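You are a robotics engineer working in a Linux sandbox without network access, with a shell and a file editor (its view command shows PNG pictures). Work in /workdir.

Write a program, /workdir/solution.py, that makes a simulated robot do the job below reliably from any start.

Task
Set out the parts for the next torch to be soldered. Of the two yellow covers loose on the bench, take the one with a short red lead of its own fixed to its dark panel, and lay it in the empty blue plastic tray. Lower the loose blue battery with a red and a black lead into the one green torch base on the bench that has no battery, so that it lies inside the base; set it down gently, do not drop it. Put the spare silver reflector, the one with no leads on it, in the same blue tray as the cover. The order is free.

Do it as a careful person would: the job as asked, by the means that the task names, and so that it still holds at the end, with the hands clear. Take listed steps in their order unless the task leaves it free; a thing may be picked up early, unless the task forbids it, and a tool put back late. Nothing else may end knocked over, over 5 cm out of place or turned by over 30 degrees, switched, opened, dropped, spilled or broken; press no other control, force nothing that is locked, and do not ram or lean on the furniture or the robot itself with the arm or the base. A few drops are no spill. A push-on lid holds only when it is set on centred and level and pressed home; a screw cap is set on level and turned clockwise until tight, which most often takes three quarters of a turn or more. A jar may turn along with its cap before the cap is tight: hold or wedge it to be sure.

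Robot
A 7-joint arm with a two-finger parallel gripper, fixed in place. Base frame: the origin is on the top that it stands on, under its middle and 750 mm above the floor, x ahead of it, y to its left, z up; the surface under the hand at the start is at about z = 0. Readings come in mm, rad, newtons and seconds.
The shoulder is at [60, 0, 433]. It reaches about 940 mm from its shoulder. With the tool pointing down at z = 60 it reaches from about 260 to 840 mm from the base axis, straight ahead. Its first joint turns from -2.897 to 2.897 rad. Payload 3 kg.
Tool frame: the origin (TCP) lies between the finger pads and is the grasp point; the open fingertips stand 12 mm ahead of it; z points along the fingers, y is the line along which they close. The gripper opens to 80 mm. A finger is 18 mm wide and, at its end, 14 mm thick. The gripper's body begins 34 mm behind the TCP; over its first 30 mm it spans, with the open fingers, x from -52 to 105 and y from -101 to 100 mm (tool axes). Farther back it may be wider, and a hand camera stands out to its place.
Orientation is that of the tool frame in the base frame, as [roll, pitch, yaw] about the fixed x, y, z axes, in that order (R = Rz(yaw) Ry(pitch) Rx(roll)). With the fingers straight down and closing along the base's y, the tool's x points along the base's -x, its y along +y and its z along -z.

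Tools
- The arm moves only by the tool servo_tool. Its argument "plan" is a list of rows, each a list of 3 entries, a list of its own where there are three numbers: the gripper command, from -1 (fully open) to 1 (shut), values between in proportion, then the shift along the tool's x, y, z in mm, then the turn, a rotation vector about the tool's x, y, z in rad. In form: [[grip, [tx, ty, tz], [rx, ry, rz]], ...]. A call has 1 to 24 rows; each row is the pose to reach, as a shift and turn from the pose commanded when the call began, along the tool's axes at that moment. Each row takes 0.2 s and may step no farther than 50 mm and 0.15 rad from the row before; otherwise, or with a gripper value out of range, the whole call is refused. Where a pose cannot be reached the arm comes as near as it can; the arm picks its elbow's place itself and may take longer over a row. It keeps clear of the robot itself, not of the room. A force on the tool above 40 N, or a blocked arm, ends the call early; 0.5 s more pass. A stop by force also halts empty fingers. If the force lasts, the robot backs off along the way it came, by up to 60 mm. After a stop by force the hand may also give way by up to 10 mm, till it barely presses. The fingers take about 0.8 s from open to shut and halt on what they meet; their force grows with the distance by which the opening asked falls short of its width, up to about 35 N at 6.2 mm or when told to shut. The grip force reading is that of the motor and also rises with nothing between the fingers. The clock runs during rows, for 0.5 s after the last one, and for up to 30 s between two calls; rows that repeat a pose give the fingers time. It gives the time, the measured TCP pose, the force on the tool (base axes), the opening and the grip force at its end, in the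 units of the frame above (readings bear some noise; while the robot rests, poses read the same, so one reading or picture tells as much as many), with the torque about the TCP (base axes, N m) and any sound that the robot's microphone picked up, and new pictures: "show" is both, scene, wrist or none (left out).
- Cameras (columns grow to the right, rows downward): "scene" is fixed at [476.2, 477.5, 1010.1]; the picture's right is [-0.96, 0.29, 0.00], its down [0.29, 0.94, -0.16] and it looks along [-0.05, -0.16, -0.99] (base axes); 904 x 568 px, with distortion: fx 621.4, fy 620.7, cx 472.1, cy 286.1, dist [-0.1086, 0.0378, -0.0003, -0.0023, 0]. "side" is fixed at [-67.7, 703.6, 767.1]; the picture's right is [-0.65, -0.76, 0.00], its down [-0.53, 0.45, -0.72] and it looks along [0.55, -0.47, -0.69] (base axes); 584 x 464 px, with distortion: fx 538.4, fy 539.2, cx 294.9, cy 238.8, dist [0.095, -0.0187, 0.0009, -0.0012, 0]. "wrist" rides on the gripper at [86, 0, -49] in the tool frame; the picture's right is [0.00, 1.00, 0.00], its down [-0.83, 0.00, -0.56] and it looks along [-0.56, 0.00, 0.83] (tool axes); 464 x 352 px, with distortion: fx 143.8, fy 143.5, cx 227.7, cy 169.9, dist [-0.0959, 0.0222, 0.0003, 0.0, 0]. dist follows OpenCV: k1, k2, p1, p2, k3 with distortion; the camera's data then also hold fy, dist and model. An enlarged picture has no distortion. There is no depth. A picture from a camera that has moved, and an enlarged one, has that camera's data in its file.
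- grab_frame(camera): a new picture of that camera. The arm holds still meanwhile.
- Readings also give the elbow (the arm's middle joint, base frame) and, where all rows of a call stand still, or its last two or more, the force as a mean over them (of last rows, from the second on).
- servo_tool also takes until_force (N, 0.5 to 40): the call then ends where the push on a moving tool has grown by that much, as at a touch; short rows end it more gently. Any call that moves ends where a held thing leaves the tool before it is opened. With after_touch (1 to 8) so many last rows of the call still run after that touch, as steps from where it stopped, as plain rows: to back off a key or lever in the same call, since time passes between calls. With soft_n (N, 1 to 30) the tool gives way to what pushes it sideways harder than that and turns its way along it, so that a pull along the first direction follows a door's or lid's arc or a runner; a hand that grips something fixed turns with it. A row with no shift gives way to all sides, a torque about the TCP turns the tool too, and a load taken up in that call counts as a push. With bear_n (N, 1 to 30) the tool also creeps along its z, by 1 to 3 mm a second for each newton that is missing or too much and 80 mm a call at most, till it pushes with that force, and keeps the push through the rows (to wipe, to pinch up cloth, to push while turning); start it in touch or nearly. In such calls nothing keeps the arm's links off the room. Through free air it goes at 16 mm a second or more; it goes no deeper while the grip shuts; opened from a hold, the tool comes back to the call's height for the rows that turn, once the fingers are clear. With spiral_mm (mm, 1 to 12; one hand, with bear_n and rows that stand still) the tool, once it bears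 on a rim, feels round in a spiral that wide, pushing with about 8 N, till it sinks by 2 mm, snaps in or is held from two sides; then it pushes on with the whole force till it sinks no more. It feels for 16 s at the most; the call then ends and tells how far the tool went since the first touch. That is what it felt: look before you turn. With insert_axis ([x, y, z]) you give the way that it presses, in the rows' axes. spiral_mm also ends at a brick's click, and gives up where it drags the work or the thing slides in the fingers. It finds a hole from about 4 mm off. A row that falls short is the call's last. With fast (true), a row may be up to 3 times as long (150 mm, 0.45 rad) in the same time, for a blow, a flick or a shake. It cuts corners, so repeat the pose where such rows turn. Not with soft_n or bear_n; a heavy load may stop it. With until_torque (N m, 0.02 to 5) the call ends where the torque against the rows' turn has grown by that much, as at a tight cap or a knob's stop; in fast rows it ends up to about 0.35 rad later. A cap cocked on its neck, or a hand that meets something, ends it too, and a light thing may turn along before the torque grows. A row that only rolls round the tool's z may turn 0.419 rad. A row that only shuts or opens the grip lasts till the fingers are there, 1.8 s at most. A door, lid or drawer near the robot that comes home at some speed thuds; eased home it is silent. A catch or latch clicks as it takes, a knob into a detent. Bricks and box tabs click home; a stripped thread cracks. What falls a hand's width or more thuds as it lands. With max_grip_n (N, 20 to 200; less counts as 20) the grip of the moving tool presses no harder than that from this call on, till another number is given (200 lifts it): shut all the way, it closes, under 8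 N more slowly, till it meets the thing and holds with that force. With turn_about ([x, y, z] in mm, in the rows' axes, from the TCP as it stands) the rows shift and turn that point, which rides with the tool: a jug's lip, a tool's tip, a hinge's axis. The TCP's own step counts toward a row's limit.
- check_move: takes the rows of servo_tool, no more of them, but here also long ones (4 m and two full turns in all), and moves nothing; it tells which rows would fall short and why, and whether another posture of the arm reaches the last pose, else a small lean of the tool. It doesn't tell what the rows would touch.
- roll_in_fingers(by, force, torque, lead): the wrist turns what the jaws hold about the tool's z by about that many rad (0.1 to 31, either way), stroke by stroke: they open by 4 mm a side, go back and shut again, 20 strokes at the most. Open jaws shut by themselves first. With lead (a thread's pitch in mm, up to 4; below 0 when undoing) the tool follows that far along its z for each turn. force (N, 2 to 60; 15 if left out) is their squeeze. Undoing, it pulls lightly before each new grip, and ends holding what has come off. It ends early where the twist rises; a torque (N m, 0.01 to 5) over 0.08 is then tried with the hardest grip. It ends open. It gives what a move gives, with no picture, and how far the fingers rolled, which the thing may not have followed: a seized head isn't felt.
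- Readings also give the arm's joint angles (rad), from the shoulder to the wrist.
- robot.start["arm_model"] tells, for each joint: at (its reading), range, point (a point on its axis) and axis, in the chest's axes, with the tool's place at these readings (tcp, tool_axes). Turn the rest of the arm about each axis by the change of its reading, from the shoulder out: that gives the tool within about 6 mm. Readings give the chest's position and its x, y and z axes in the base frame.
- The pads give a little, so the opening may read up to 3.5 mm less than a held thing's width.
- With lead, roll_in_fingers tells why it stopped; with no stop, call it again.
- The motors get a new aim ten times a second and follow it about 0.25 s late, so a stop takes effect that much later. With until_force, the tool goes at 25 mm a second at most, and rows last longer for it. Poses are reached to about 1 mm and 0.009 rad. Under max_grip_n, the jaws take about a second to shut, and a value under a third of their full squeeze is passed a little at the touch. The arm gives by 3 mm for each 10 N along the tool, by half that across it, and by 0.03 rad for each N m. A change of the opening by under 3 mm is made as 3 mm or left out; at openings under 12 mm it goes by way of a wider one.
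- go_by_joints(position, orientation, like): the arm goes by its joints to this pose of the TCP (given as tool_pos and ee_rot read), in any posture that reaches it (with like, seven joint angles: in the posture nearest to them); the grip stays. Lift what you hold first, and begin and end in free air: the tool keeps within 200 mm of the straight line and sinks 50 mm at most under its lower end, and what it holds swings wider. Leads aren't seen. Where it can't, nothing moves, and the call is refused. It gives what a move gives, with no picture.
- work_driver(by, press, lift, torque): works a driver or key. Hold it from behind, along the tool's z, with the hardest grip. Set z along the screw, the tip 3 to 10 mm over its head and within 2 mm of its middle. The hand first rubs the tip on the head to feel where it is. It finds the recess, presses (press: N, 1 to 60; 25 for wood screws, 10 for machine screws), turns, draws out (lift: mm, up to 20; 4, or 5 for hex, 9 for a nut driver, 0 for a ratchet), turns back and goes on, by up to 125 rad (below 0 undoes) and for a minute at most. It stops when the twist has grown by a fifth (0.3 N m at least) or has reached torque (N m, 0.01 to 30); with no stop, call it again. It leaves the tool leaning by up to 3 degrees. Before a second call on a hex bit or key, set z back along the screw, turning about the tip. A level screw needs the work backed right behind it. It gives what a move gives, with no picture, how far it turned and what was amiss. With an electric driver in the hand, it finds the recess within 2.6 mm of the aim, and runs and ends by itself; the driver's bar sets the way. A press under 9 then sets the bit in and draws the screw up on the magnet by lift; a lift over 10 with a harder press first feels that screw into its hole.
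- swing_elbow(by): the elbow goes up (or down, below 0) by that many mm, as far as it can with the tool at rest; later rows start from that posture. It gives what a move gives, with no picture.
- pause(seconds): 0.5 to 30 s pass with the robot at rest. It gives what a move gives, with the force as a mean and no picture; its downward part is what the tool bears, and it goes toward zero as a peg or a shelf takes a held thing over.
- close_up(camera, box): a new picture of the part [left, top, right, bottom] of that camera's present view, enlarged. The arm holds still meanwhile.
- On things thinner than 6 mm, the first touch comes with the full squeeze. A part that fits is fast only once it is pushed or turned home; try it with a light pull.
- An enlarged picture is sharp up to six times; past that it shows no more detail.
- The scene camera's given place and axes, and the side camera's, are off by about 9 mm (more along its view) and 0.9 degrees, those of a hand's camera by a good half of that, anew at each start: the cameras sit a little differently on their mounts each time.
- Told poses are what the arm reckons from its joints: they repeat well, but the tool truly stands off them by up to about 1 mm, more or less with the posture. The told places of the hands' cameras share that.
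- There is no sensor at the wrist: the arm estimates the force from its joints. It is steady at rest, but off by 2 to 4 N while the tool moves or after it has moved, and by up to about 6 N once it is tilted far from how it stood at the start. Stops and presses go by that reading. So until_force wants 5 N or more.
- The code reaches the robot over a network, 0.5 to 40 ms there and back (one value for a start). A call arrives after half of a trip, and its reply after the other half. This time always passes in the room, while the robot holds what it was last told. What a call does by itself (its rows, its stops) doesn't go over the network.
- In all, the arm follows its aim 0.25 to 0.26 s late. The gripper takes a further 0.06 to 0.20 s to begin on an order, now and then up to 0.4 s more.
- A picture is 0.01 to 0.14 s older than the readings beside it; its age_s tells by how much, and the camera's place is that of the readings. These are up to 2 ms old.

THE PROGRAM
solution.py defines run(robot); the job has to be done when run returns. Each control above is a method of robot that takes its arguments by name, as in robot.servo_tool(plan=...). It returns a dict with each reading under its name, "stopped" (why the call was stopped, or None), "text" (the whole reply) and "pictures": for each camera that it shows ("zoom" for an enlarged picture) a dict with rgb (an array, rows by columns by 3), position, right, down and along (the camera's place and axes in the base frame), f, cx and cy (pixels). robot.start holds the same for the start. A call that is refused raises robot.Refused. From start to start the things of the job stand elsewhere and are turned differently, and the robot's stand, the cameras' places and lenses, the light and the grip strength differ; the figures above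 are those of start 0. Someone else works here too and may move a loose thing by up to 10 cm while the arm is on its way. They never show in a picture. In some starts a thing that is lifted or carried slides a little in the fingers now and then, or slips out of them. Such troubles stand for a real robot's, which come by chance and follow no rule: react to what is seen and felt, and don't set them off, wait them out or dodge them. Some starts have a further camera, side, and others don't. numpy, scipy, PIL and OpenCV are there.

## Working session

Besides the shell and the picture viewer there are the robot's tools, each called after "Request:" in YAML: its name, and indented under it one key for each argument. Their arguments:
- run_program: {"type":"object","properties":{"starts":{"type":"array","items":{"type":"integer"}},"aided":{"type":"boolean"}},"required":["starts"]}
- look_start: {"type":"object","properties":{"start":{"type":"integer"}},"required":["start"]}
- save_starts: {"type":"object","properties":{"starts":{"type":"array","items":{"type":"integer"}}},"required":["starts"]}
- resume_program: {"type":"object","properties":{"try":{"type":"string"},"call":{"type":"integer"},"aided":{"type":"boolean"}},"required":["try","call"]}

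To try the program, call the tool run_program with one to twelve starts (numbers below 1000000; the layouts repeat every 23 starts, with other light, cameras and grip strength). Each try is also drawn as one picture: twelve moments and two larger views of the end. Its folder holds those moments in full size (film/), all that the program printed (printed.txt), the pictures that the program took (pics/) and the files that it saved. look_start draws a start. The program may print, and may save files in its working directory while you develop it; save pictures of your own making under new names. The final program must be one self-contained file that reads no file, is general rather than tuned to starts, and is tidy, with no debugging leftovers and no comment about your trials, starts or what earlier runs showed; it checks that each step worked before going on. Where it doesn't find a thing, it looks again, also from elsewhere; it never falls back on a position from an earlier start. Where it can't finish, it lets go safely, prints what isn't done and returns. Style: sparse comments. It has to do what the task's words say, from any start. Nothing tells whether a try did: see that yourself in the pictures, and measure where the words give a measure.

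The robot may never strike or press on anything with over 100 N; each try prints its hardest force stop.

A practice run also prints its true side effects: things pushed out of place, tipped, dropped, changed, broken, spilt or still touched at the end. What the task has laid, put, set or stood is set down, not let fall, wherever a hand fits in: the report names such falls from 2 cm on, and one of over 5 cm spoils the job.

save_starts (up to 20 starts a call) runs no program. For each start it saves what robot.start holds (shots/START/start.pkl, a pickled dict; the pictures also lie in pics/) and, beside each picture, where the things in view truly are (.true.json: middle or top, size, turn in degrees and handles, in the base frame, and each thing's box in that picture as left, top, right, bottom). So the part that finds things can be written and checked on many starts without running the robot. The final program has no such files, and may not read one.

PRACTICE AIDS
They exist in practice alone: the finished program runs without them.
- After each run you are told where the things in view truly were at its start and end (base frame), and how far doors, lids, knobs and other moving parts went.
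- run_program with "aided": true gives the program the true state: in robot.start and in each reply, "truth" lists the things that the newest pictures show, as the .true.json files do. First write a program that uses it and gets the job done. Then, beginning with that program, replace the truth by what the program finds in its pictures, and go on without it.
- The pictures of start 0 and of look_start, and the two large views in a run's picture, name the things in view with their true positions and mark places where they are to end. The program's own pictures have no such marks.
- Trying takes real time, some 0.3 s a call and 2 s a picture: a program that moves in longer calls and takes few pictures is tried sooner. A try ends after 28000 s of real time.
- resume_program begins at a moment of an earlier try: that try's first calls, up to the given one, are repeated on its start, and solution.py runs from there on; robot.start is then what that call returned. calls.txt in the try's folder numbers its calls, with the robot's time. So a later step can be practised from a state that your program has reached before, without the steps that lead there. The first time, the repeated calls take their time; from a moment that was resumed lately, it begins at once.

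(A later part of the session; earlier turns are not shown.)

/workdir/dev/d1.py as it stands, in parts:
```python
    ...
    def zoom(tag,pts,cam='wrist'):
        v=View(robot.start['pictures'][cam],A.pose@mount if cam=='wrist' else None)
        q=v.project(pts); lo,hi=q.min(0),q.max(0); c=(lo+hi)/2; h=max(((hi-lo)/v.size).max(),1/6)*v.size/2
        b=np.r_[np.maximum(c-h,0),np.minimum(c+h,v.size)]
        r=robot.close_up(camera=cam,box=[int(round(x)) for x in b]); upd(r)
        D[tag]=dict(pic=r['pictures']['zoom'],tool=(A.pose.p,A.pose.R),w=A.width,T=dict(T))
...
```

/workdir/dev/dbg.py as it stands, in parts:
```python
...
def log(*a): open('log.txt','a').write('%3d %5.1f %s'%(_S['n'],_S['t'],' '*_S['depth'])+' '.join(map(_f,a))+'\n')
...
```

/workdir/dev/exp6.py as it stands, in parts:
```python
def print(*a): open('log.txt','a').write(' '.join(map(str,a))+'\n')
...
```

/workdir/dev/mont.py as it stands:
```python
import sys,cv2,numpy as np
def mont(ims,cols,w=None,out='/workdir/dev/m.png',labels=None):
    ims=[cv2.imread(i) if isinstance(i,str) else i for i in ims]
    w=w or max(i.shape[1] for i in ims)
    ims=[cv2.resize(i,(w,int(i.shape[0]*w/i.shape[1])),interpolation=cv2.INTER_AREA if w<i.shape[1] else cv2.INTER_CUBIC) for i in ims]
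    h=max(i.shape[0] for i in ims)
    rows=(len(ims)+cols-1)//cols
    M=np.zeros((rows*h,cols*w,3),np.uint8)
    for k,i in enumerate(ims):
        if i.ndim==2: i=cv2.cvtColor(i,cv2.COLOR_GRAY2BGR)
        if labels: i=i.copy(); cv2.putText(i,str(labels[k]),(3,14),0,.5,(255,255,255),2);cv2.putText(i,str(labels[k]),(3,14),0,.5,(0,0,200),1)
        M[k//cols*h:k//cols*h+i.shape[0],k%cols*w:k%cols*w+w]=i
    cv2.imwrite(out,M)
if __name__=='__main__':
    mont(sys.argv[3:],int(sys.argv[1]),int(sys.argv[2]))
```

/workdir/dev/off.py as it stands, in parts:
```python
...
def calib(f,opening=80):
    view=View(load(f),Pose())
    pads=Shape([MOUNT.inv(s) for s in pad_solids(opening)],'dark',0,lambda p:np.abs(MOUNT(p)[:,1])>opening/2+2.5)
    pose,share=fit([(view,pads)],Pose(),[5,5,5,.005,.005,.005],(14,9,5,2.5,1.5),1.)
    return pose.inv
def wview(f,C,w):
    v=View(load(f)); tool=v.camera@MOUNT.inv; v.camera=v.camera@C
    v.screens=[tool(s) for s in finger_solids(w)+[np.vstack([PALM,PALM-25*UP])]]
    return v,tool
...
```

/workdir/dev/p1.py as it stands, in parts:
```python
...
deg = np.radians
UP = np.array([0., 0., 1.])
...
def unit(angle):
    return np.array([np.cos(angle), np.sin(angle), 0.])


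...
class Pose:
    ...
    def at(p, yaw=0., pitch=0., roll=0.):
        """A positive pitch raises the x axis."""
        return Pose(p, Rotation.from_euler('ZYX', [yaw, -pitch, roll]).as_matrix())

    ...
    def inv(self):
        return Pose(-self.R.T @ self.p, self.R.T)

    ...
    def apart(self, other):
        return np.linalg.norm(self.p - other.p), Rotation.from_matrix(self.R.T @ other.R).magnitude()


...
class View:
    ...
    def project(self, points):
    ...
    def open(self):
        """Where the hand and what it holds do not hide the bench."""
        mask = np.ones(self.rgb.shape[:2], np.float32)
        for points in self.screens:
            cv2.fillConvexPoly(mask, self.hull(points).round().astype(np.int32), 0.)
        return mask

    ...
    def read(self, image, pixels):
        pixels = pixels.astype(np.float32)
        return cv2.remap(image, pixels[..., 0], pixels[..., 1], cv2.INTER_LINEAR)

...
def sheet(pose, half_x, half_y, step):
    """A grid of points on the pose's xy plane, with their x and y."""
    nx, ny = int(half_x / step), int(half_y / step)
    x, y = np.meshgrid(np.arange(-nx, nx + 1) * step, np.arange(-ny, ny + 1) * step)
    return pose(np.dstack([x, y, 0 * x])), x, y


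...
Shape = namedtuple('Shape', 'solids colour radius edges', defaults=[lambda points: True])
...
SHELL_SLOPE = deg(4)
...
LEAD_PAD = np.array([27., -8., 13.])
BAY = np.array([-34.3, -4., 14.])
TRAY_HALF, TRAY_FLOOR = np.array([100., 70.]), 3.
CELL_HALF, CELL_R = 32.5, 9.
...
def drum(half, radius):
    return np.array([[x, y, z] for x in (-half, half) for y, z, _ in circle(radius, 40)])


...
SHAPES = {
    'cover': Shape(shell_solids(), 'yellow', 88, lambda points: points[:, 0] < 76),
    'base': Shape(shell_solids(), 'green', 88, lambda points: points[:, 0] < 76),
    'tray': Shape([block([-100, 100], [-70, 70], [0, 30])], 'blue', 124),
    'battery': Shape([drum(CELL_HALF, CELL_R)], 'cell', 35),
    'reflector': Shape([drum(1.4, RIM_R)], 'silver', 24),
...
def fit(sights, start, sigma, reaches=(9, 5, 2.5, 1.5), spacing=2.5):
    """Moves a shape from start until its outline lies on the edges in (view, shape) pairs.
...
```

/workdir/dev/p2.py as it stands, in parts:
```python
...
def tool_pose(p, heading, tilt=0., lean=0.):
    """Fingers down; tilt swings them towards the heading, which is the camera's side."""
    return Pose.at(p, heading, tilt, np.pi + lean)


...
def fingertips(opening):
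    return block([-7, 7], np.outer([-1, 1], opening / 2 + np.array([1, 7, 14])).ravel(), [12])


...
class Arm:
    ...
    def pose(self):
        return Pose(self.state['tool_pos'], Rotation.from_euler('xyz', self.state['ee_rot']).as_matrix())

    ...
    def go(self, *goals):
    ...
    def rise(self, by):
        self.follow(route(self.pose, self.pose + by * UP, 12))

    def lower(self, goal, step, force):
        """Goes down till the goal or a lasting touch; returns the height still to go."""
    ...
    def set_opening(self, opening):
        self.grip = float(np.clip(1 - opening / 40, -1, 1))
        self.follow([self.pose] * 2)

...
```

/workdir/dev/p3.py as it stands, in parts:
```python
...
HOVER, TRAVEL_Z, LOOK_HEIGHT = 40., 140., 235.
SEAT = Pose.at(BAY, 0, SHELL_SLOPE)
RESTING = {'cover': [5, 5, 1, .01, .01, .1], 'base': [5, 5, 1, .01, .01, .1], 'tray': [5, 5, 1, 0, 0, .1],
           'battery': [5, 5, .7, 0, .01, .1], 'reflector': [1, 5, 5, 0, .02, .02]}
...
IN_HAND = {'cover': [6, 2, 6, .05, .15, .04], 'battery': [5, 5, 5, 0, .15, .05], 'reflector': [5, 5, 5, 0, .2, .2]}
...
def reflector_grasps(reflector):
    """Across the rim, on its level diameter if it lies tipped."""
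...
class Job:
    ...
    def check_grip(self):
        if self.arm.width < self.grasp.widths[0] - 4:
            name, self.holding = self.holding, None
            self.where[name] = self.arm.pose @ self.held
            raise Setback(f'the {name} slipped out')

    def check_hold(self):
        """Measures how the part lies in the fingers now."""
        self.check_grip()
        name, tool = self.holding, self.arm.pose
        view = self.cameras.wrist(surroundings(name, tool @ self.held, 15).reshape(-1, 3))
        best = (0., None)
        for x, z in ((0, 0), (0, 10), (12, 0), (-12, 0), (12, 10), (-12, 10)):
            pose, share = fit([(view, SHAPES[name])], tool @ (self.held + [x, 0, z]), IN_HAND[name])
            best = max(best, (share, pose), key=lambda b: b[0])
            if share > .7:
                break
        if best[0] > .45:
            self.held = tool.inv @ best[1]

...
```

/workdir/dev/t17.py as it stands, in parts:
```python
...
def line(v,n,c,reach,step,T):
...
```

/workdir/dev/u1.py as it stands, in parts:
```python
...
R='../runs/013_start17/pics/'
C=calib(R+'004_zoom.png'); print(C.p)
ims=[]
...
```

```bash
cd /workdir; cat dev/off.py; ls runs/019_start112/pics | tail -42 | tr '\n' ' '; grep -n -E "examine base|confirm base" runs/019_start1*/log.txt | head -30
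```

```text
# offline helpers: rebuild views from a run's pictures
import json,sys
src=''.join(open('/workdir/dev/'+p).read() for p in('p1.py','p2.py','p3.py'))
exec(src)
from mont import mont
np.set_printoptions(precision=2,suppress=True,linewidth=150)
def load(f):
    c=json.load(open(f.replace('.png','.json'))); c['rgb']=cv2.imread(f)[...,::-1].copy(); return c
al=np.array([-0.5625,0,0.8268]); al/=np.linalg.norm(al); rt=np.array([0,1.,0])
MOUNT=Pose([85.9,0,-48.9],np.array([rt,np.cross(al,rt),al]).T)
def calib(f,opening=80):
    view=View(load(f),Pose())
    pads=Shape([MOUNT.inv(s) for s in pad_solids(opening)],'dark',0,lambda p:np.abs(MOUNT(p)[:,1])>opening/2+2.5)
    pose,share=fit([(view,pads)],Pose(),[5,5,5,.005,.005,.005],(14,9,5,2.5,1.5),1.)
    return pose.inv
def wview(f,C,w):
    v=View(load(f)); tool=v.camera@MOUNT.inv; v.camera=v.camera@C
    v.screens=[tool(s) for s in finger_solids(w)+[np.vstack([PALM,PALM-25*UP])]]
    return v,tool
def draw(v,shape,pose,im=None,k=1,reach=1.5):
    im=cv2.resize(v.rgb[...,::-1],None,fx=k,fy=k,interpolation=cv2.INTER_CUBIC) if im is None else im
    e=find_edges(v,shape,pose,reach,1.)
    if e is None: return im
    for p,t,tr in zip(v.project(pose(e[0])),e[2],e[3]):
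        cv2.circle(im,tuple(((p+.5)*k*16-8).astype(int)),20,(0,0,255),-1,cv2.LINE_AA,4)
        if tr>.3: cv2.circle(im,tuple(((t+.5)*k*16-8).astype(int)),20,(0,255,255),-1,cv2.LINE_AA,4)
    return im
def P(a): return '<%.1f %.1f %.1f y%.1f p%.1f r%.1f>'%(*a.p,np.degrees(a.yaw),np.degrees(a.pitch),np.degrees(np.arctan2(a.R[2,1],a.R[2,2])))
124_wrist.json 124_wrist.png 125_zoom.json 125_zoom.png 130_zoom.json 130_zoom.png 136_zoom.json 136_zoom.png 138_zoom.json 138_zoom.png 139_zoom.json 139_zoom.png 149_wrist.json 149_wrist.png 150_zoom.json 150_zoom.png 151_wrist.json 151_wrist.png 152_zoom.json 152_zoom.png 156_zoom.json 156_zoom.png 165_wrist.json 165_wrist.png 166_zoom.json 166_zoom.png 168_wrist.json 168_wrist.png 169_zoom.json 169_zoom.png 171_wrist.json 171_wrist.png 172_zoom.json 172_zoom.png 173_wrist.json 173_wrist.png 174_zoom.json 174_zoom.png 177_wrist.json 177_wrist.png 178_zoom.json 178_zoom.png runs/019_start107/log.txt:76: 67  75.9  examine base <552.0 328.6 0.0 y120.0 p0.0 r0.0> -> <551.5 328.6 0.0 y120.7 p0.0 r-0.0> | None
runs/019_start107/log.txt:100: 95 113.6  examine base <551.5 328.6 0.0 y120.0 p0.0 r0.0> -> <551.6 328.8 0.0 y120.7 p-0.0 r-0.0> | <551.5 328.6 0.0 y120.7 p0.0 r-0.0>
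runs/019_start107/log.txt:117:110 131.2  confirm base -> True | <551.8 328.5 0.0 y120.6 p-0.0 r-0.0>
runs/019_start107/log.txt:124:119 142.8  examine base <551.8 325.5 0.0 y120.0 p0.0 r0.0> -> <552.6 326.3 0.0 y122.2 p0.0 r-0.0> | <551.8 328.5 0.0 y120.6 p-0.0 r-0.0>
runs/019_start107/log.txt:133:125 146.8   confirm base -> True | <552.7 326.1 0.0 y122.2 p-0.0 r-0.0>
runs/019_start107/log.txt:142:133 160.4  examine base <552.7 326.1 0.0 y120.0 p0.0 r0.0> -> <552.4 326.2 0.0 y122.2 p0.0 r-0.0> | <552.7 326.1 0.0 y122.2 p-0.0 r-0.0>
runs/019_start108/log.txt:85: 74  81.2  examine base <478.8 196.1 0.0 y-150.0 p0.0 r0.0> -> <478.7 196.8 0.0 y-152.6 p-0.0 r-0.0> | None
runs/019_start108/log.txt:109:103 118.3  examine base <478.7 193.8 0.0 y-150.0 p0.0 r0.0> -> <479.5 196.0 0.0 y-152.6 p-0.0 r-0.0> | <478.7 196.8 0.0 y-152.6 p-0.0 r-0.0>
runs/019_start108/log.txt:126:118 134.4  confirm base -> True | <479.0 195.7 0.0 y-152.6 p-0.0 r0.0>
runs/019_start108/log.txt:133:127 146.2  examine base <482.0 195.7 0.0 y-150.0 p0.0 r0.0> -> <481.4 195.9 0.0 y-151.8 p-0.0 r-0.0> | <479.0 195.7 0.0 y-152.6 p-0.0 r0.0>
runs/019_start108/log.txt:142:133 150.1   confirm base -> True | <481.3 196.0 0.0 y-151.9 p-0.0 r-0.0>
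runs/019_start108/log.txt:151:141 163.3  examine base <481.3 196.0 0.0 y-150.0 p0.0 r0.0> -> <481.2 195.7 0.0 y-151.5 p-0.0 r-0.0> | <481.3 196.0 0.0 y-151.9 p-0.0 r-0.0>
runs/019_start110/log.txt:77: 69  82.0  examine base <530.1 344.3 0.0 y100.0 p0.0 r0.0> -> <531.5 344.3 0.0 y102.3 p0.0 r0.0> | None
runs/019_start110/log.txt:101: 96 116.9  examine base <531.5 347.3 0.0 y100.0 p0.0 r0.0> -> <530.9 345.3 0.0 y102.5 p0.0 r0.0> | <531.5 344.3 0.0 y102.3 p0.0 r0.0>
runs/019_start110/log.txt:118:112 137.5  confirm base -> True | <530.7 346.1 0.0 y102.3 p0.0 r-0.0>
runs/019_start110/log.txt:125:121 149.8  examine base <530.7 346.1 0.0 y100.0 p0.0 r0.0> -> <532.2 343.7 0.0 y103.1 p0.0 r0.0> | <530.7 346.1 0.0 y102.3 p0.0 r-0.0>
runs/019_start110/log.txt:134:127 154.3   confirm base -> True | <532.2 344.3 0.0 y103.0 p0.0 r-0.0>
runs/019_start110/log.txt:143:135 168.8  examine base <532.2 344.3 0.0 y100.0 p0.0 r0.0> -> <532.3 343.6 0.0 y103.1 p0.0 r0.0> | <532.2 344.3 0.0 y103.0 p0.0 r-0.0>
runs/019_start111/log.txt:83: 73  83.9  examine base <553.4 377.2 0.0 y0.0 p0.0 r0.0> -> <550.5 377.4 0.0 y-0.9 p0.0 r0.0> | None
runs/019_start111/log.txt:107:100 117.2  examine base <553.5 377.4 0.0 y0.0 p0.0 r0.0> -> <550.2 377.9 0.0 y-0.8 p0.0 r-0.0> | <550.5 377.4 0.0 y-0.9 p0.0 r0.0>
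runs/019_start111/log.txt:124:115 135.2  confirm base -> True | <550.5 377.7 0.0 y-0.8 p0.0 r-0.0>
runs/019_start111/log.txt:131:124 147.7  examine base <553.5 374.7 0.0 y0.0 p0.0 r0.0> -> <551.6 374.8 0.0 y-2.2 p0.0 r0.0> | <550.5 377.7 0.0 y-0.8 p0.0 r-0.0>
runs/019_start111/log.txt:140:130 151.6   confirm base -> True | <551.9 374.8 0.0 y-2.3 p-0.0 r-0.0>
runs/019_start111/log.txt:149:138 165.0  examine base <554.9 374.8 0.0 y0.0 p0.0 r0.0> -> <551.4 375.3 0.0 y-2.3 p0.0 r0.0> | <551.9 374.8 0.0 y-2.3 p-0.0 r-0.0>
runs/019_start112/log.txt:84: 74  80.2  examine base <521.8 337.0 0.0 y100.0 p0.0 r0.0> -> <521.4 336.8 0.0 y96.4 p0.0 r0.0> | None
runs/019_start112/log.txt:111:104 113.4  examine base <521.4 339.8 0.0 y100.0 p0.0 r0.0> -> <521.6 337.1 0.0 y96.4 p0.0 r0.0> | <521.4 336.8 0.0 y96.4 p0.0 r0.0>
runs/019_start112/log.txt:128:119 132.5  confirm base -> True | <521.6 337.9 0.0 y96.4 p0.0 r-0.0>
runs/019_start112/log.txt:135:128 144.8  examine base <527.6 328.9 0.0 y90.0 p0.0 r0.0> -> <527.5 326.1 0.0 y95.3 p0.0 r0.0> | <521.6 337.9 0.0 y96.4 p0.0 r-0.0>
runs/019_start112/log.txt:144:134 149.2   confirm base -> True | <527.6 326.9 0.0 y95.3 p0.0 r-0.0>
runs/019_start112/log.txt:153:142 163.0  examine base <527.6 326.9 0.0 y100.0 p0.0 r0.0> -> <527.6 326.2 0.0 y95.3 p0.0 r0.0> | <527.6 326.9 0.0 y95.3 p0.0 r-0.0>
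```

```bash
cd /workdir; cat > dev/v1.py <<'E'
from off import *
R='/workdir/runs/019_start112/pics/'
C=calib(R+'006_zoom.png') if False else calib(R+'004_zoom.png')
print(C.p)
ims=[]
for f,b,z in (('122_zoom',Pose.at([521.5,337.5,0],deg(96.4)),12),('150_zoom',Pose.at([527.6,326.4,0],deg(95.3)),14),('166_zoom',Pose.at([527.6,326.4,0],deg(95.3)),14)):
    try: v,_=wview(R+f+'.png',C,80)
    except Exception as e: print(e); continue
    print(f,b.inv(v.camera.p))
    pts,x,y=sheet(b+z*UP,95,32,.125)
    im=v.read(v.rgb[...,::-1].copy(),v.project(pts))[::-1].copy()
    for X in range(-90,40,10):
        c=int((X+95)*8); cv2.line(im,(c,0),(c,25),(0,0,255),1); cv2.putText(im,str(X),(c-10,40),0,.45,(0,0,255),1)
    for X in(-66.8,-1.8):
        c=int((X+95)*8); cv2.line(im,(c,200),(c,380),(0,255,255),1)
    ims.append(im[40:470] if False else im)
mont(ims,1,1300)
E
ls runs/019_start112/pics | grep -E '^1[12].*png' | tr '\n' ' '; cd dev; python3 v1.py
```

```text
121_wrist.png 122_zoom.png 124_wrist.png 125_zoom.png [ 3.42 -0.98  2.92]
122_zoom [ -2.72   2.52 231.03]
150_zoom [  8.45   5.65 232.41]
166_zoom [ -3.23   1.78 232.51]
```

View /workdir/dev/m.png

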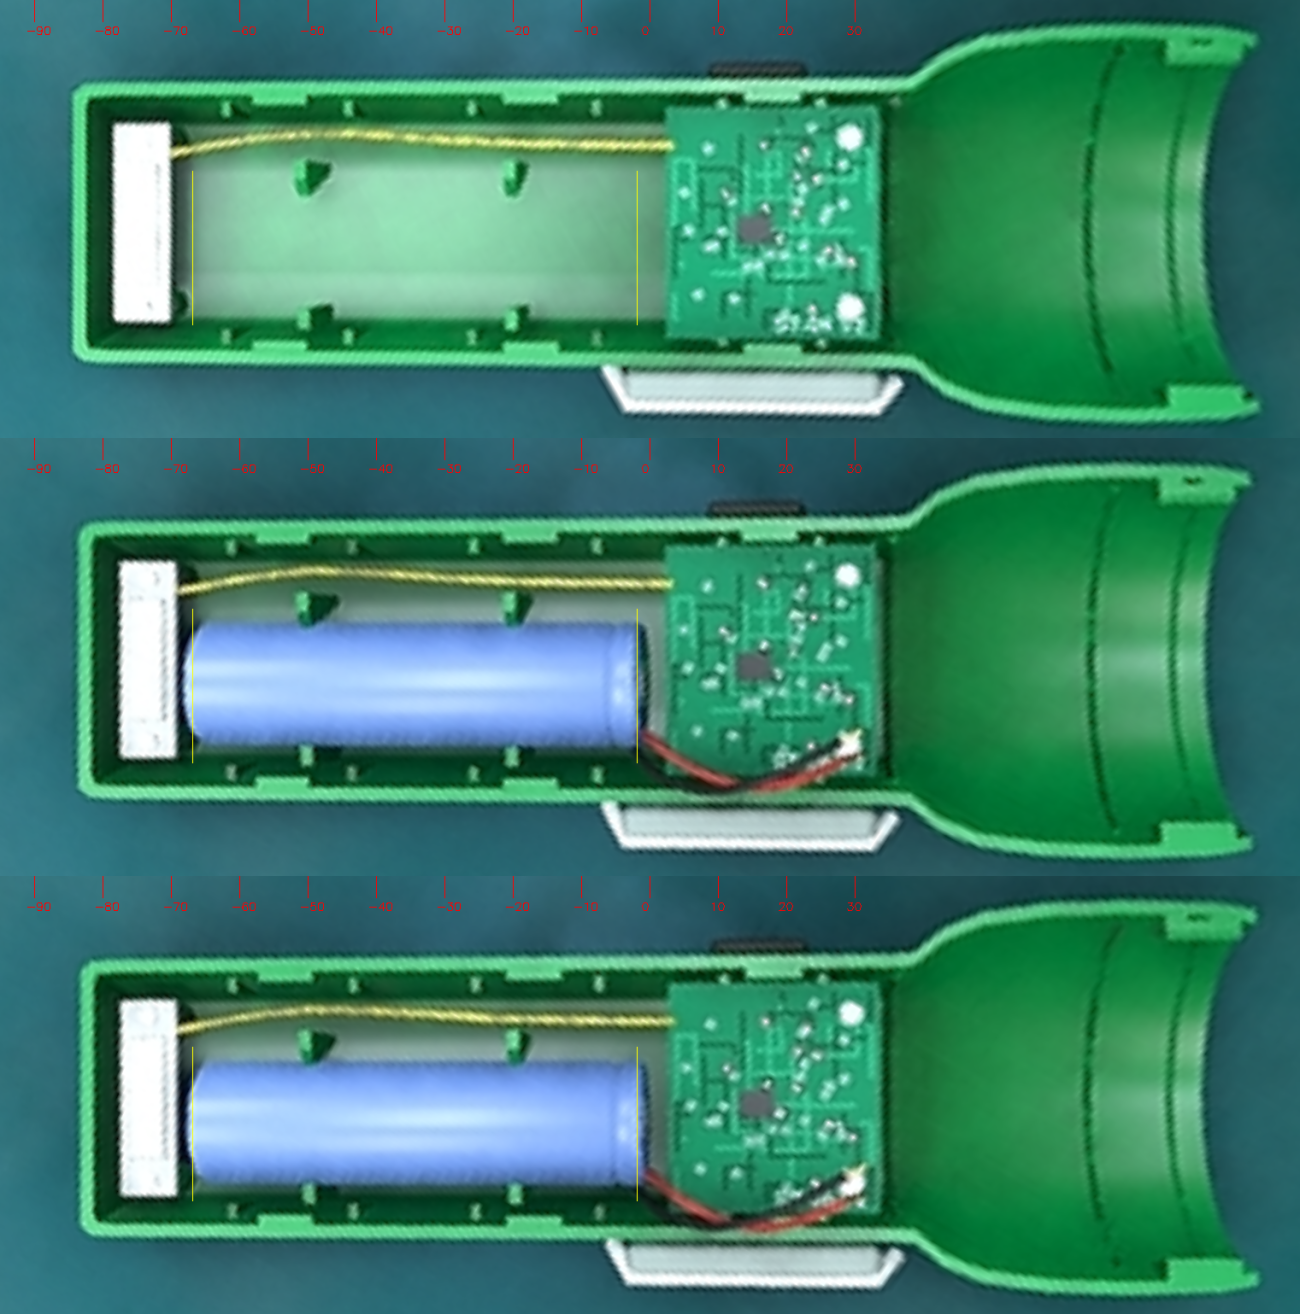

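```bash
cd /workdir; cat > dev/exp6.py <<'E'

def print(*a): open('log.txt','a').write(' '.join(map(str,a))+'\n')
def run(robot):
    robot.start.setdefault('joint angles',[0]*7)
    arm=Arm(robot); arm.grip=1.; T={}
    def truth(tag):
        r=robot.grab_frame(camera='wrist')
        for t in r['truth']:
            if 'yaw' in t: T[t['name']]=t
        print(tag,np.round(arm.pose.p,1),arm.state['ft_force'],arm.state['ft_torque'],arm.width,[(T[n]['centre'],T[n]['yaw'],T[n]['tilt']) for n in ('wired battery','empty torch base')])
        robot.close_up(camera='wrist',box=[130,150,330,300])
    tool=Pose.at([529.1,305.9,30.],deg(6.4),0,np.pi)
    arm.go(tool+14*UP)
    truth('start')
    arm.lower(tool,1,12); truth('down')
    arm.set_opening(min(arm.width+5,80)); truth('open')
    arm.rise(10); truth('up')
    arm.rise(40); truth('up')
E
cat dev/p1.py dev/p2.py dev/p3.py dev/exp6.py > solution.py
```

```text
(no output)
```

Request:
resume_program:
  try: "019_start112"
  call: 121
  aided: true

```text
start 112: the program ran to its end; ended at 144 s after 15 calls; force stops 0; side effects: none; picture: runs/023_start112/film.png
truly, at the start (base frame, mm): cover with a red lead middle [654.0, 537.0, 10.0], turned -5.0 degrees; finished goods tray middle [306.0, 258.0, 15.0], turned -89.0 degrees; wired battery middle [731.0, 480.0, 9.0], turned 19.0 degrees; empty torch base middle [521.0, 338.0, 11.0], turned 97.0 degrees; spare reflector middle [348.0, 376.0, 14.0], turned -12.0 degrees; battery clip middle [518.0, 302.0, 14.0], slid to -0.0 (shut 0.0, open 2.0); black lead middle [671.0, 307.0, 27.0], turned to -0.0 degrees (shut 0.0, open 360.0); black lead middle [601.0, 350.0, 9.0], turned to -0.0 degrees (shut 0.0, open 360.0); torch base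 with white tape middle [722.0, 285.0, 11.0], turned -17.0 degrees; led strip middle [616.0, 386.0, 1.0], turned -50.0 degrees; torch button middle [743.0, 302.0, 17.0], slid to -0.0 (shut 0.0, open 2.0); led strip middle [667.0, 396.0, 1.0], turned 5.0 degrees; yellow torch cover middle [759.0, 332.0, 9.0], turned -12.0 degrees; led strip middle [679.0, 420.0, 1.0], turned -47.0 degrees; reflector lug middle [397.0, 490.0, 25.0], slid to -0.0 (shut 0.0, open 2.0); solder wire middle [697.0, 424.0, 1.0], turned to -0.0 degrees (shut 0.0, open 360.0)
truly, at the end (base frame, mm): cover with a red lead middle [304.0, 243.0, 12.0], turned -179.0 degrees; finished goods tray middle [306.0, 260.0, 15.0], turned -89.0 degrees; wired battery middle [529.0, 306.0, 17.0], turned 97.0 degrees; empty torch base middle [522.0, 338.0, 11.0], turned 97.0 degrees; spare reflector middle [346.0, 290.0, 17.0], turned -26.0 degrees; battery clip middle [517.0, 302.0, 14.0], slid to 1.5 (shut 0.0, open 2.0); black lead middle [538.0, 349.0, 30.0], turned to -5.2 degrees (shut 0.0, open 360.0); black lead middle [531.0, 359.0, 37.0], turned to -0.8 degrees (shut 0.0, open 360.0); black lead middle [537.0, 341.0, 20.0], turned to 66.0 degrees (shut 0.0, open 360.0); red lead middle [534.0, 343.0, 21.0], turned to 40.4 degrees (shut 0.0, open 360.0); red lead middle [538.0, 353.0, 25.0], turned to 0.6 degrees (shut 0.0, open 360.0); red lead middle [536.0, 365.0, 30.0], turned to -0.5 degrees (shut 0.0, open 360.0); black lead middle [601.0, 350.0, 9.0], turned to -0.0 degrees (shut 0.0, open 360.0); black lead middle [632.0, 322.0, 19.0], turned to -0.0 degrees (shut 0.0, open 360.0); reflector lug middle [489.0, 410.0, 25.0], slid to -0.0 (shut 0.0, open 2.0); led strip middle [616.0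, 386.0, 1.0], turned -50.0 degrees
truly, parts that move: battery clip slides from 0 (shut) to 2 (open) mm: -0 at the start, -0 to 1.6 on the way, 1.5 at the end; black lead turns from 0 (shut) to 360 (open) degrees: -0 at the start, -0 to -0 on the way, -0 at the end; black lead turns from 0 (shut) to 360 (open) degrees: -0 at the start, -0 to -0 on the way, -0 at the end; torch button slides from 0 (shut) to 2 (open) mm: -0 at the start, -0 to -0 on the way, -0 at the end; reflector lug slides from 0 (shut) to 2 (open) mm: -0 at the start, -0 to -0 on the way, -0 at the end; solder wire turns from 0 (shut) to 360 (open) degrees: -0 at the start, -0 to -0 on the way, -0 at the end; black lead turns from 0 (shut) to 360 (open) degrees: 30.3 at the start, 30.3 to 30.3 on the way, 30.3 at the end; black lead turns from 0 (shut) to 360 (open) degrees: -1.1 at the start, -1.1 to -1.1 on the way, -1.1 at the end
```

```bash
cd /workdir; cat runs/023_start112/log.txt; python3 dev/mont.py 3 440 $(ls runs/023_start112/pics/*zoom.png)
```

```text
start [529.6 306.   43.7] [-0.3, 0.3, -0.4] [-0.14, -0.15, 0.06] 63.8 [([530.0, 306.0, 28.0], 97.0, 11), ([521.0, 338.0, 11.0], 97.0, 4)]
down [530.2 306.2  33.4] [-2.0, 0.1, 6.6] [-0.07, -0.19, 0.16] 63.8 [([530.0, 306.0, 18.0], 97.0, 11), ([522.0, 338.0, 11.0], 97.0, 6)]
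open [530.2 305.9  33.6] [-1.3, -0.2, -0.3] [-0.2, -0.09, 0.06] 68.8 [([530.0, 306.0, 18.0], 97.0, 9), ([522.0, 338.0, 11.0], 97.0, 5)]
up [529.3 305.2  39.7] [-0.1, -0.3, -1.2] [0.05, -0.1, 0.02] 68.8 [([529.0, 306.0, 17.0], 97.0, 6), ([522.0, 338.0, 11.0], 97.0, 4)]
up [529.1 305.2  80.2] [-0.3, 0.6, -0.7] [-0.13, -0.14, -0.04] 68.8 [([529.0, 306.0, 17.0], 97.0, 6), ([522.0, 338.0, 11.0], 97.0, 4)]
```

```bash
cd /workdir; grep -h -E "check_hold.* w 6[0-9]" runs/01[6-9]*/log.txt | sed 's/.*slide//' | awk 'NR%2==0' ; echo; grep -h -E "check_hold.* w 3[0-9]" runs/01[89]*/log.txt | sed 's/.*slide//' | awk 'NR%2==0'; echo; grep -h -E "check_hold.* w 4[0-9]" runs/01[89]*/log.txt | sed 's/.*slide//' | awk 'NR%2==0';  echo; grep -h -E "check_hold.* w 1[0-9]" runs/01[89]*/log.txt | sed 's/.*slide//' | awk 'NR%2==0'
```

```text
 [-1.6, 0.4, 0.6] [0.8, -0.0, 1.4] w 63.70 z 70.80
 [-1.7, -0.3, 2.0] [0.0, 0.0, 0.3] w 63.70 z 68.70
 [-1.6, -0.1, 0.9] [-0.1, 0.0, -0.6] w 63.80 z 71.40
 [-3.1, -0.0, 1.6] [-0.3, -0.0, 0.2] w 63.80 z 69.80
 [-1.4, -0.1, 1.1] [0.4, -0.0, 0.5] w 63.90 z 70.70
 [-2.3, -0.1, 1.8] [0.1, 0.0, 0.0] w 63.70 z 72.30
 [-1.6, -0.4, 2.5] [-0.7, -0.0, -0.6] w 64.00 z 71.90
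 [-2.4, -0.1, 1.4] [-1.2, -0.0, -1.4] w 63.60 z 70.10
 [-1.3, 0.5, 1.4] [-0.8, -0.0, -1.7] w 63.70 z 70.60
 [-1.7, -0.0, 2.1] [0.9, 0.0, 0.5] w 63.90 z 71.40
 [-3.3, 0.2, 1.6] [-1.1, -0.0, -0.8] w 63.90 z 71.80
 [-1.9, -0.4, 1.6] [-0.5, 0.0, 0.4] w 63.80 z 71.50
 [-2.0, -0.1, 0.7] [-0.3, -0.0, -0.5] w 63.70 z 70.40
 [-2.5, -0.1, 1.0] [1.1, -0.0, 1.9] w 63.80 z 70.20
 [-1.9, -0.1, 0.1] [0.3, -0.0, 0.5] w 64.10 z 69.00
 [-1.9, -0.8, 1.9] [-0.1, -0.0, -0.5] w 63.70 z 70.70
 [-1.8, 0.5, 0.8] [-1.2, -0.0, -0.8] w 64.00 z 71.70
 [-2.2, 0.5, 1.3] [-0.6, -0.0, -0.9] w 63.80 z 69.50
 [-1.7, -0.0, 1.6] [0.0, 0.0, 0.7] w 63.90 z 71.00

 [-0.6, 0.7, 0.5] [-2.8, -0.7, 0.5] w 38.20 z 63.70
 [-0.3, 0.7, 0.5] [-4.4, -0.2, 0.1] w 38.10 z 66.50
 [-0.7, -0.0, -0.2] [-3.2, -0.5, 0.3] w 38.40 z 61.40
 [0.7, 0.1, -0.4] [-3.8, -1.2, -0.4] w 38.50 z 60.30
 [-1.3, 0.6, -0.7] [-3.5, -0.8, 0.4] w 38.40 z 62.40
 [-2.0, 1.4, -0.3] [-2.7, -0.5, 1.0] w 38.40 z 60.80
 [-0.7, 1.0, 0.2] [-3.4, -0.9, 0.4] w 38.20 z 61.20
 [0.9, 0.5, -1.3] [-3.9, -0.5, 0.3] w 38.20 z 65.60
 [-0.3, 0.4, 1.7] [-2.9, -0.4, 1.2] w 38.20 z 63.20
 [0.9, 1.2, -0.5] [-4.8, 0.1, -0.5] w 38.20 z 62.00
 [-0.0, 0.6, -1.6] [-4.5, 0.3, -0.3] w 38.40 z 62.60
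 [1.2, 0.6, -0.9] [-4.3, -1.0, 0.3] w 38.40 z 63.00

 [0.4, 0.1, 0.5] [1.1, -0.3, 0.0] w 43.40 z 68.80
 [-0.7, -0.1, 1.0] [-0.9, 0.1, 0.0] w 43.80 z 67.90
 [-1.3, -0.1, 0.9] [-0.1, 0.5, 0.0] w 44.20 z 69.00
 [-0.1, -0.1, 0.1] [-1.3, -0.7, 0.0] w 44.50 z 68.90
 [-1.2, -0.2, 0.7] [0.3, 0.3, -0.0] w 43.70 z 68.90
 [-1.1, 0.2, 0.6] [0.1, -0.3, -0.0] w 43.90 z 67.70
 [-0.3, -0.1, 0.8] [-0.1, -0.7, 0.0] w 44.50 z 69.10
 [1.2, -0.1, 0.1] [0.4, -0.1, 0.0] w 44.40 z 69.40
 [-0.8, -0.4, 1.1] [-0.6, -0.3, -0.0] w 43.70 z 69.30
 [0.2, 0.3, -0.6] [0.1, 0.4, 0.0] w 44.10 z 67.00
 [-1.0, 0.6, 1.1] [0.1, -0.3, -0.0] w 44.50 z 68.50
 [1.0, -0.3, 1.1] [1.5, -0.6, 0.0] w 43.50 z 69.90

 [-0.4, 0.7, 1.5] [-0.4, 2.7, 0.7] w 16.80 z 61.00
 [-0.3, 0.2, 0.3] [-0.0, 2.6, 0.3] w 16.60 z 59.20
 [-1.4, -0.0, 1.1] [-0.0, 3.3, 0.0] w 17.00 z 59.80
 [-0.5, -0.3, -0.4] [0.2, 2.3, -0.5] w 16.90 z 59.90
 [-1.6, -0.4, 1.1] [0.1, 3.2, -0.3] w 17.00 z 59.10
 [-0.7, 0.2, 0.1] [-0.0, 4.3, 0.1] w 16.80 z 59.70
 [-0.1, -0.5, 0.7] [0.2, 3.3, -0.5] w 16.80 z 60.30
 [-0.5, -0.3, 0.1] [0.0, 2.0, -0.2] w 16.80 z 57.50
 [-1.6, 0.2, 2.1] [-0.3, 2.8, 1.0] w 16.60 z 60.20
 [1.0, 0.2, 0.3] [-0.1, 3.4, 0.3] w 16.80 z 58.80
 [-1.2, 0.4, -0.0] [-0.0, 3.3, 0.1] w 16.90 z 58.10
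 [0.4, -0.2, 0.9] [-0.1, 3.2, 0.3] w 16.80 z 60.00
```

```bash
cd /workdir; cat > dev/v2.py <<'E'
from off import *
import glob
held=tool_pose([0,0,15.5],deg(90)).inv
data=[]
for R in sorted(glob.glob('/workdir/runs/01[89]_start*')):
    zs=sorted(glob.glob(R+'/pics/*zoom.png')); C=calib(zs[0])
    for f in zs[15:]:
        v,tool=wview(f,C,63.8)
        if not 60<tool.p[2]<76 or tool.R[2,2]>-.99: continue
        p,s=fit([(v,SHAPES['battery'])],tool@held,IN_HAND['battery'])
        if s>.6 and (tool@held).apart(p)[0]<6: data.append((v,tool))
print(len(data))
for half,r in((32.5,9),(31.8,9),(32.5,8.8),(31.8,8.8),(31.5,8.9)):
    sh=Shape([drum(half,r)],'cell',35)
    d=[];S=[]
    for v,tool in data:
        p,s=fit([(v,sh)],tool@held,IN_HAND['battery']); d.append((tool.inv@p).p-held.p); S.append(s)
    print(half,r,np.mean(d,0),np.std(d,0),np.mean(S))
E
cd dev; python3 v2.py
```

```text
36
32.5 9 [-1.69 -0.02  1.1 ] [0.65 0.15 0.57] 0.9999999999999998
31.8 9 [-1.03  0.11  0.64] [0.79 0.19 0.64] 0.959761926122322
32.5 8.8 [-0.62 -0.02  0.29] [0.8  0.29 0.67] 0.9887634799330905
31.8 8.8 [ 0.18 -0.01 -0.27] [0.7  0.13 0.55] 0.9999999999999998
31.5 8.9 [-0.07 -0.07 -0.06] [0.81 0.2  0.59] 0.9874273346811262
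```

```bash
cd /workdir; python3 - <<'E'
import re
def sub(f,a,b):
    s=open(f).read(); assert s.count(a)==1,(f,a,s.count(a)); open(f,'w').write(s.replace(a,b))
sub('dev/p1.py',"BAY = np.array([-34.3, -4., 14.])","BAY = np.array([-32.8, -4., 14.])")
sub('dev/p1.py',"Shape([drum(CELL_HALF, CELL_R)], 'cell', 35)","Shape([drum(CELL_HALF - .7, CELL_R - .15)], 'cell', 35)")
sub('dev/p3.py',"SEAT = Pose.at(BAY, 0, SHELL_SLOPE)\n","# Held nearly level, so that the finger at the base's tail stays above its wall.\nSEAT = Pose.at(BAY, 0, deg(1.5))\n")
sub('dev/p3.py',"""        self.check_grip()
        self.release()

    def release""","""        self.check_grip()
        if tool(fingertips(arm.width))[:, 2].min() < TRAY_FLOOR + 3 and name == 'cover':
            arm.rise(1.5)  # or the lower fingertip would drag the tray as it opens
        self.release()

    def release""")
E
cat > dev/inj.py <<'E'

# ---- fault injection (dev only)
_F=dict(armed=None,done=set())
_rng=None
def _once(key,p=1.):
    if key in _F['done'] or not any(key.startswith(k) for k in FAULTS): return False
    _F['done'].add(key); return _rng.random()<p
_follow=Arm.follow
def _fw(self,poses,**o):
    if _F['armed'] is not None and not o and len(poses)>2:
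        k=max(1,int(len(poses)*_F['armed'])); _F['armed']=None
        _follow(self,poses[:k]); w=self.width
        self.state=self.robot.servo_tool(plan=[[float(np.clip(1-(w+14)/40,-1,1)),[0,0,0],[0,0,0]]]*2)
        self.state=dict(self.robot.servo_tool(plan=[[1.,[0,0,0],[0,0,0]]]*2)); self.state['stopped']='INJECTED slip'
        log('INJECT slip at',self.pose); return False
    return _follow(self,poses,**o)
Arm.follow=_fw
_carry=Job.carry
def _cy(self,goal):
    key='slip '+self.holding+('-ends' if self.arm.width>55 else '')
    if _once(key): _F['armed']=_rng.uniform(.1,1.)
    return _carry(self,goal)
Job.carry=_cy
def _shift(self,name):
    d=_rng.uniform(40,100)*unit(_rng.uniform(0,7)); p=self.where[name]
    self.where[name]=Pose(p.p+d,Pose.at([0,0,0],_rng.uniform(-.4,.4)).R@p.R); log('INJECT moved',name,d)
_pick=Job.pick
def _pk(self,name,grasps):
    if _once('move '+name):
        _shift(self,name)
        if name=='reflector': grasps=reflector_grasps(self.where[name])
    return _pick(self,name,grasps)
Job.pick=_pk
_put=Job.put
def _pt(self,target,place,**o):
    if _once('move '+target+self.holding): _shift(self,target)
    return _put(self,target,place,**o)
Job.put=_pt
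_run2=run
def run(robot):
    global _rng
    _rng=np.random.default_rng(int(abs(robot.start['pictures']['scene']['position'][0])*10)+SEED); _run2(robot)
E
cat > dev/mki.sh <<'E'
cd /workdir/dev; cat p1.py p2.py p3.py dbg.py inj.py > ../solution.py; echo "FAULTS=$1; SEED=${2:-0}" >> ../solution.py
E
sh dev/mki.sh "('slip',)"
```

```text
(no output)
```

Request:
run_program:
  starts: [61,62]
  aided: true

```text
start 61: the program ran to its end; ended at 1113 s after 800 calls; force stops 1, the hardest at 40 N; side effects: pass tray was pushed out of place; picture: runs/024_start61/film.png
truly, at the start (base frame, mm): cover with a red lead middle [654.0, 587.0, 10.0], turned -5.0 degrees; finished goods tray middle [264.0, 394.0, 15.0], turned 26.0 degrees; wired battery middle [731.0, 530.0, 9.0], turned 19.0 degrees; empty torch base middle [550.0, 328.0, 11.0], turned 121.0 degrees; spare reflector middle [506.0, 457.0, 14.0], turned -1.0 degrees; battery clip middle [563.0, 294.0, 14.0], slid to -0.0 (shut 0.0, open 2.0); black lead middle [671.0, 357.0, 27.0], turned to -0.0 degrees (shut 0.0, open 360.0); led strip middle [616.0, 436.0, 1.0], turned -50.0 degrees; black lead middle [711.0, 345.0, 26.0], turned to -0.0 degrees (shut 0.0, open 360.0); torch base with white tape middle [722.0, 335.0, 11.0], turned -17.0 degrees; led strip middle [667.0, 446.0, 1.0], turned 5.0 degrees; reflector lead middle [760.0, 330.0, 22.0], turned to -0.0 degrees (shut 0.0, open 360.0); torch button middle [452.0, 566.0, 17.0], slid to -0.0 (shut 0.0, open 2.0); led strip middle [679.0, 470.0, 1.0], turned -47.0 degrees; reflector lead middle [780.0, 327.0, 23.0], turned to 0.1 degrees (shut 0.0, open 360.0); yellow torch cover middle [759.0, 382.0, 9.0], turned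 -12.0 degrees
truly, at the end (base frame, mm): cover with a red lead middle [-254.0, 279.0, 17.0], turned -68.0 degrees; finished goods tray middle [-335.0, 225.0, 25.0], turned 20.0 degrees; wired battery middle [574.0, 305.0, 14.0], turned 122.0 degrees; empty torch base middle [553.0, 330.0, 11.0], turned 122.0 degrees; spare reflector middle [506.0, 457.0, 14.0], turned -1.0 degrees; red lead middle [566.0, 356.0, 37.0], turned to 6.4 degrees (shut 0.0, open 360.0); black lead middle [561.0, 348.0, 35.0], turned to -0.0 degrees (shut 0.0, open 360.0); black lead middle [551.0, 359.0, 36.0], turned to 0.1 degrees (shut 0.0, open 360.0); red lead middle [567.0, 345.0, 30.0], turned to 28.5 degrees (shut 0.0, open 360.0); black lead middle [564.0, 338.0, 28.0], turned to 12.9 degrees (shut 0.0, open 360.0); black lead middle [671.0, 357.0, 27.0], turned to -0.0 degrees (shut 0.0, open 360.0); red lead middle [562.0, 336.0, 25.0], turned to -23.1 degrees (shut 0.0, open 360.0); black lead middle [711.0, 345.0, 26.0], turned to -0.0 degrees (shut 0.0, open 360.0); battery clip middle [565.0, 296.0, 14.0], slid to 0.8 (shut 0.0, open 2.0); torch button middle [527.0, 331.0, 17.0], slid to -0.0 (shut 0.0, open 2.0); led strip middle [616.0, 436.0, 1.0], turned -50.0 degrees
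truly, parts that move: battery clip slides from 0 (shut) to 2 (open) mm: -0 at the start, -0 to 0.9 on the way, 0.8 at the end; black lead turns from 0 (shut) to 360 (open) degrees: -0 at the start, -0 to -0 on the way, -0 at the end; black lead turns from 0 (shut) to 360 (open) degrees: -0 at the start, -0 to -0 on the way, -0 at the end; reflector lead turns from 0 (shut) to 360 (open) degrees: -0 at the start, -0 to -0 on the way, -0 at the end; torch button slides from 0 (shut) to 2 (open) mm: -0 at the start, -0 to -0 on the way, -0 at the end; reflector lead turns from 0 (shut) to 360 (open) degrees: 0.1 at the start, 0.1 to 0.1 on the way, 0.1 at the end; reflector lead turns from 0 (shut) to 360 (open) degrees: 0 at the start, 0 to 0 on the way, 0 at the end; reflector turns from 0 (shut) to 360 (open) degrees: -0 at the start, -0 to -0 on the way, -0 at the end
[28] a move was stopped: INJECTED slip
[28] the cover slipped out
[56] a move ended off its goal
[59] a move ended off its goal
[103] the tray was not found
[129] the tray was not found
[154] the tray was not found
[180] the tray was not found
[205] the tray was not found
[230] the tray was not found
[256] the tray was not found
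[282] the tray was not found
[307] the tray was not found
[333] the tray was not found
[359] the tray was not found
[384] the tray was not found
[409] the tray was not found
[435] the tray was not found
[460] the tray was not found
[485] the tray was not found
[510] the tray was not found
[536] the tray was not found
[561] the tray was not found
[587] the tray was not found
[613] the tray was not found
[638] the tray was not found
[664] the tray was not found
[689] the tray was not found
[715] the tray was not found
[740] the tray was not found
[760] a move was stopped: INJECTED slip
[760] the battery slipped out
[779] a move was stopped: INJECTED slip
[779] the battery slipped out
[800] Not done: cover, reflector

start 62: the program ran to its end; ended at 228 s after 205 calls; force stops 0; side effects: led strip was pushed out of place; picture: runs/024_start62/film.png
truly, at the start (base frame, mm): cover with a red lead middle [654.0, 487.0, 10.0], turned -5.0 degrees; finished goods tray middle [224.0, 309.0, 15.0], turned 160.0 degrees; wired battery middle [731.0, 430.0, 9.0], turned 19.0 degrees; empty torch base middle [478.0, 195.0, 11.0], turned -153.0 degrees; spare reflector middle [481.0, 349.0, 14.0], turned -32.0 degrees; torch button middle [475.0, 170.0, 17.0], slid to -0.0 (shut 0.0, open 2.0); battery clip middle [512.0, 205.0, 14.0], slid to -0.0 (shut 0.0, open 2.0); black lead middle [671.0, 257.0, 27.0], turned to -0.0 degrees (shut 0.0, open 360.0); black lead middle [632.0, 272.0, 19.0], turned to -0.0 degrees (shut 0.0, open 360.0); black lead middle [711.0, 245.0, 26.0], turned to -0.0 degrees (shut 0.0, open 360.0); torch base with white tape middle [722.0, 235.0, 11.0], turned -17.0 degrees; torch button middle [743.0, 252.0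, 17.0], slid to -0.0 (shut 0.0, open 2.0); black lead middle [601.0, 300.0, 9.0], turned to -0.0 degrees (shut 0.0, open 360.0); reflector lead middle [798.0, 218.0, 23.0], turned to 0.0 degrees (shut 0.0, open 360.0); reflector middle [826.0, 191.0, 9.0], turned to 0.0 degrees (shut 0.0, open 360.0); yellow torch cover middle [759.0, 282.0, 9.0], turned -12.0 degrees
truly, at the end (base frame, mm): cover with a red lead middle [239.0, 304.0, 12.0], turned -110.0 degrees; finished goods tray middle [224.0, 309.0, 15.0], turned 160.0 degrees; wired battery middle [506.0, 213.0, 15.0], turned -152.0 degrees; empty torch base middle [478.0, 194.0, 11.0], turned -152.0 degrees; spare reflector middle [212.0, 356.0, 17.0], turned 78.0 degrees; red lead middle [239.0, 311.0, 12.0], turned to -0.5 degrees (shut 0.0, open 360.0); conveyor switch middle [6.0, 522.0, 69.0], turned to -24.0 degrees (shut -24.0, open 24.0); reflector middle [287.0, 528.0, 17.0], turned to -0.2 degrees (shut 0.0, open 360.0); reflector middle [323.0, 480.0, 17.0], turned to -1.7 degrees (shut 0.0, open 360.0); reflector lead middle [349.0, 476.0, 19.0], turned to 3.0 degrees (shut 0.0, open 360.0); reflector lead middle [370.0, 460.0, 23.0], turned to 2.2 degrees (shut 0.0, open 360.0); reflector lead middle [356.0, 510.0, 23.0], turned to 0.2 degrees (shut 0.0, open 360.0); reflector lead middle [392.0, 468.0, 24.0], turned to 2.0 degrees (shut 0.0, open 360.0); reflector middle [255.0, 631.0, 15.0], turned to 0.0 degrees (shut 0.0, open 360.0); reflector lead middle [277.0, 641.0, 17.0], turned to 0.0 degrees (shut 0.0, open 360.0); reflector lead middle [417.0, 478.0, 21.0], turned to -3.2 degrees (shut 0.0, open 360.0)
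truly, parts that move: torch button slides from 0 (shut) to 2 (open) mm: -0 at the start, -0 to -0 on the way, -0 at the end; battery clip slides from 0 (shut) to 2 (open) mm: -0 at the start, -0 to 1.4 on the way, 0.9 at the end; black lead turns from 0 (shut) to 360 (open) degrees: -0 at the start, -0 to -0 on the way, -0 at the end; black lead turns from 0 (shut) to 360 (open) degrees: -0 at the start, -0 to -0 on the way, -0 at the end; black lead turns from 0 (shut) to 360 (open) degrees: -0 at the start, -0 to -0 on the way, -0 at the end; black lead turns from 0 (shut) to 360 (open) degrees: -0 at the start, -0 to -0 on the way, -0 at the end; reflector lead turns from 0 (shut) to 360 (open) degrees: 0 at the start, 0 to 2.2 on the way, 2.2 at the end; reflector turns from 0 (shut) to 360 (open) degrees: 0 at the start, -1.7 to 0 on the way, -1.7 at the end
[24] a move was stopped: INJECTED slip
[24] the cover slipped out
[74] a move was stopped: INJECTED slip
[74] the reflector slipped out
[129] a move was stopped: INJECTED slip
[129] the battery slipped out
[149] a move was stopped: INJECTED slip
[149] the battery slipped out
[205] All three parts are in place.
```

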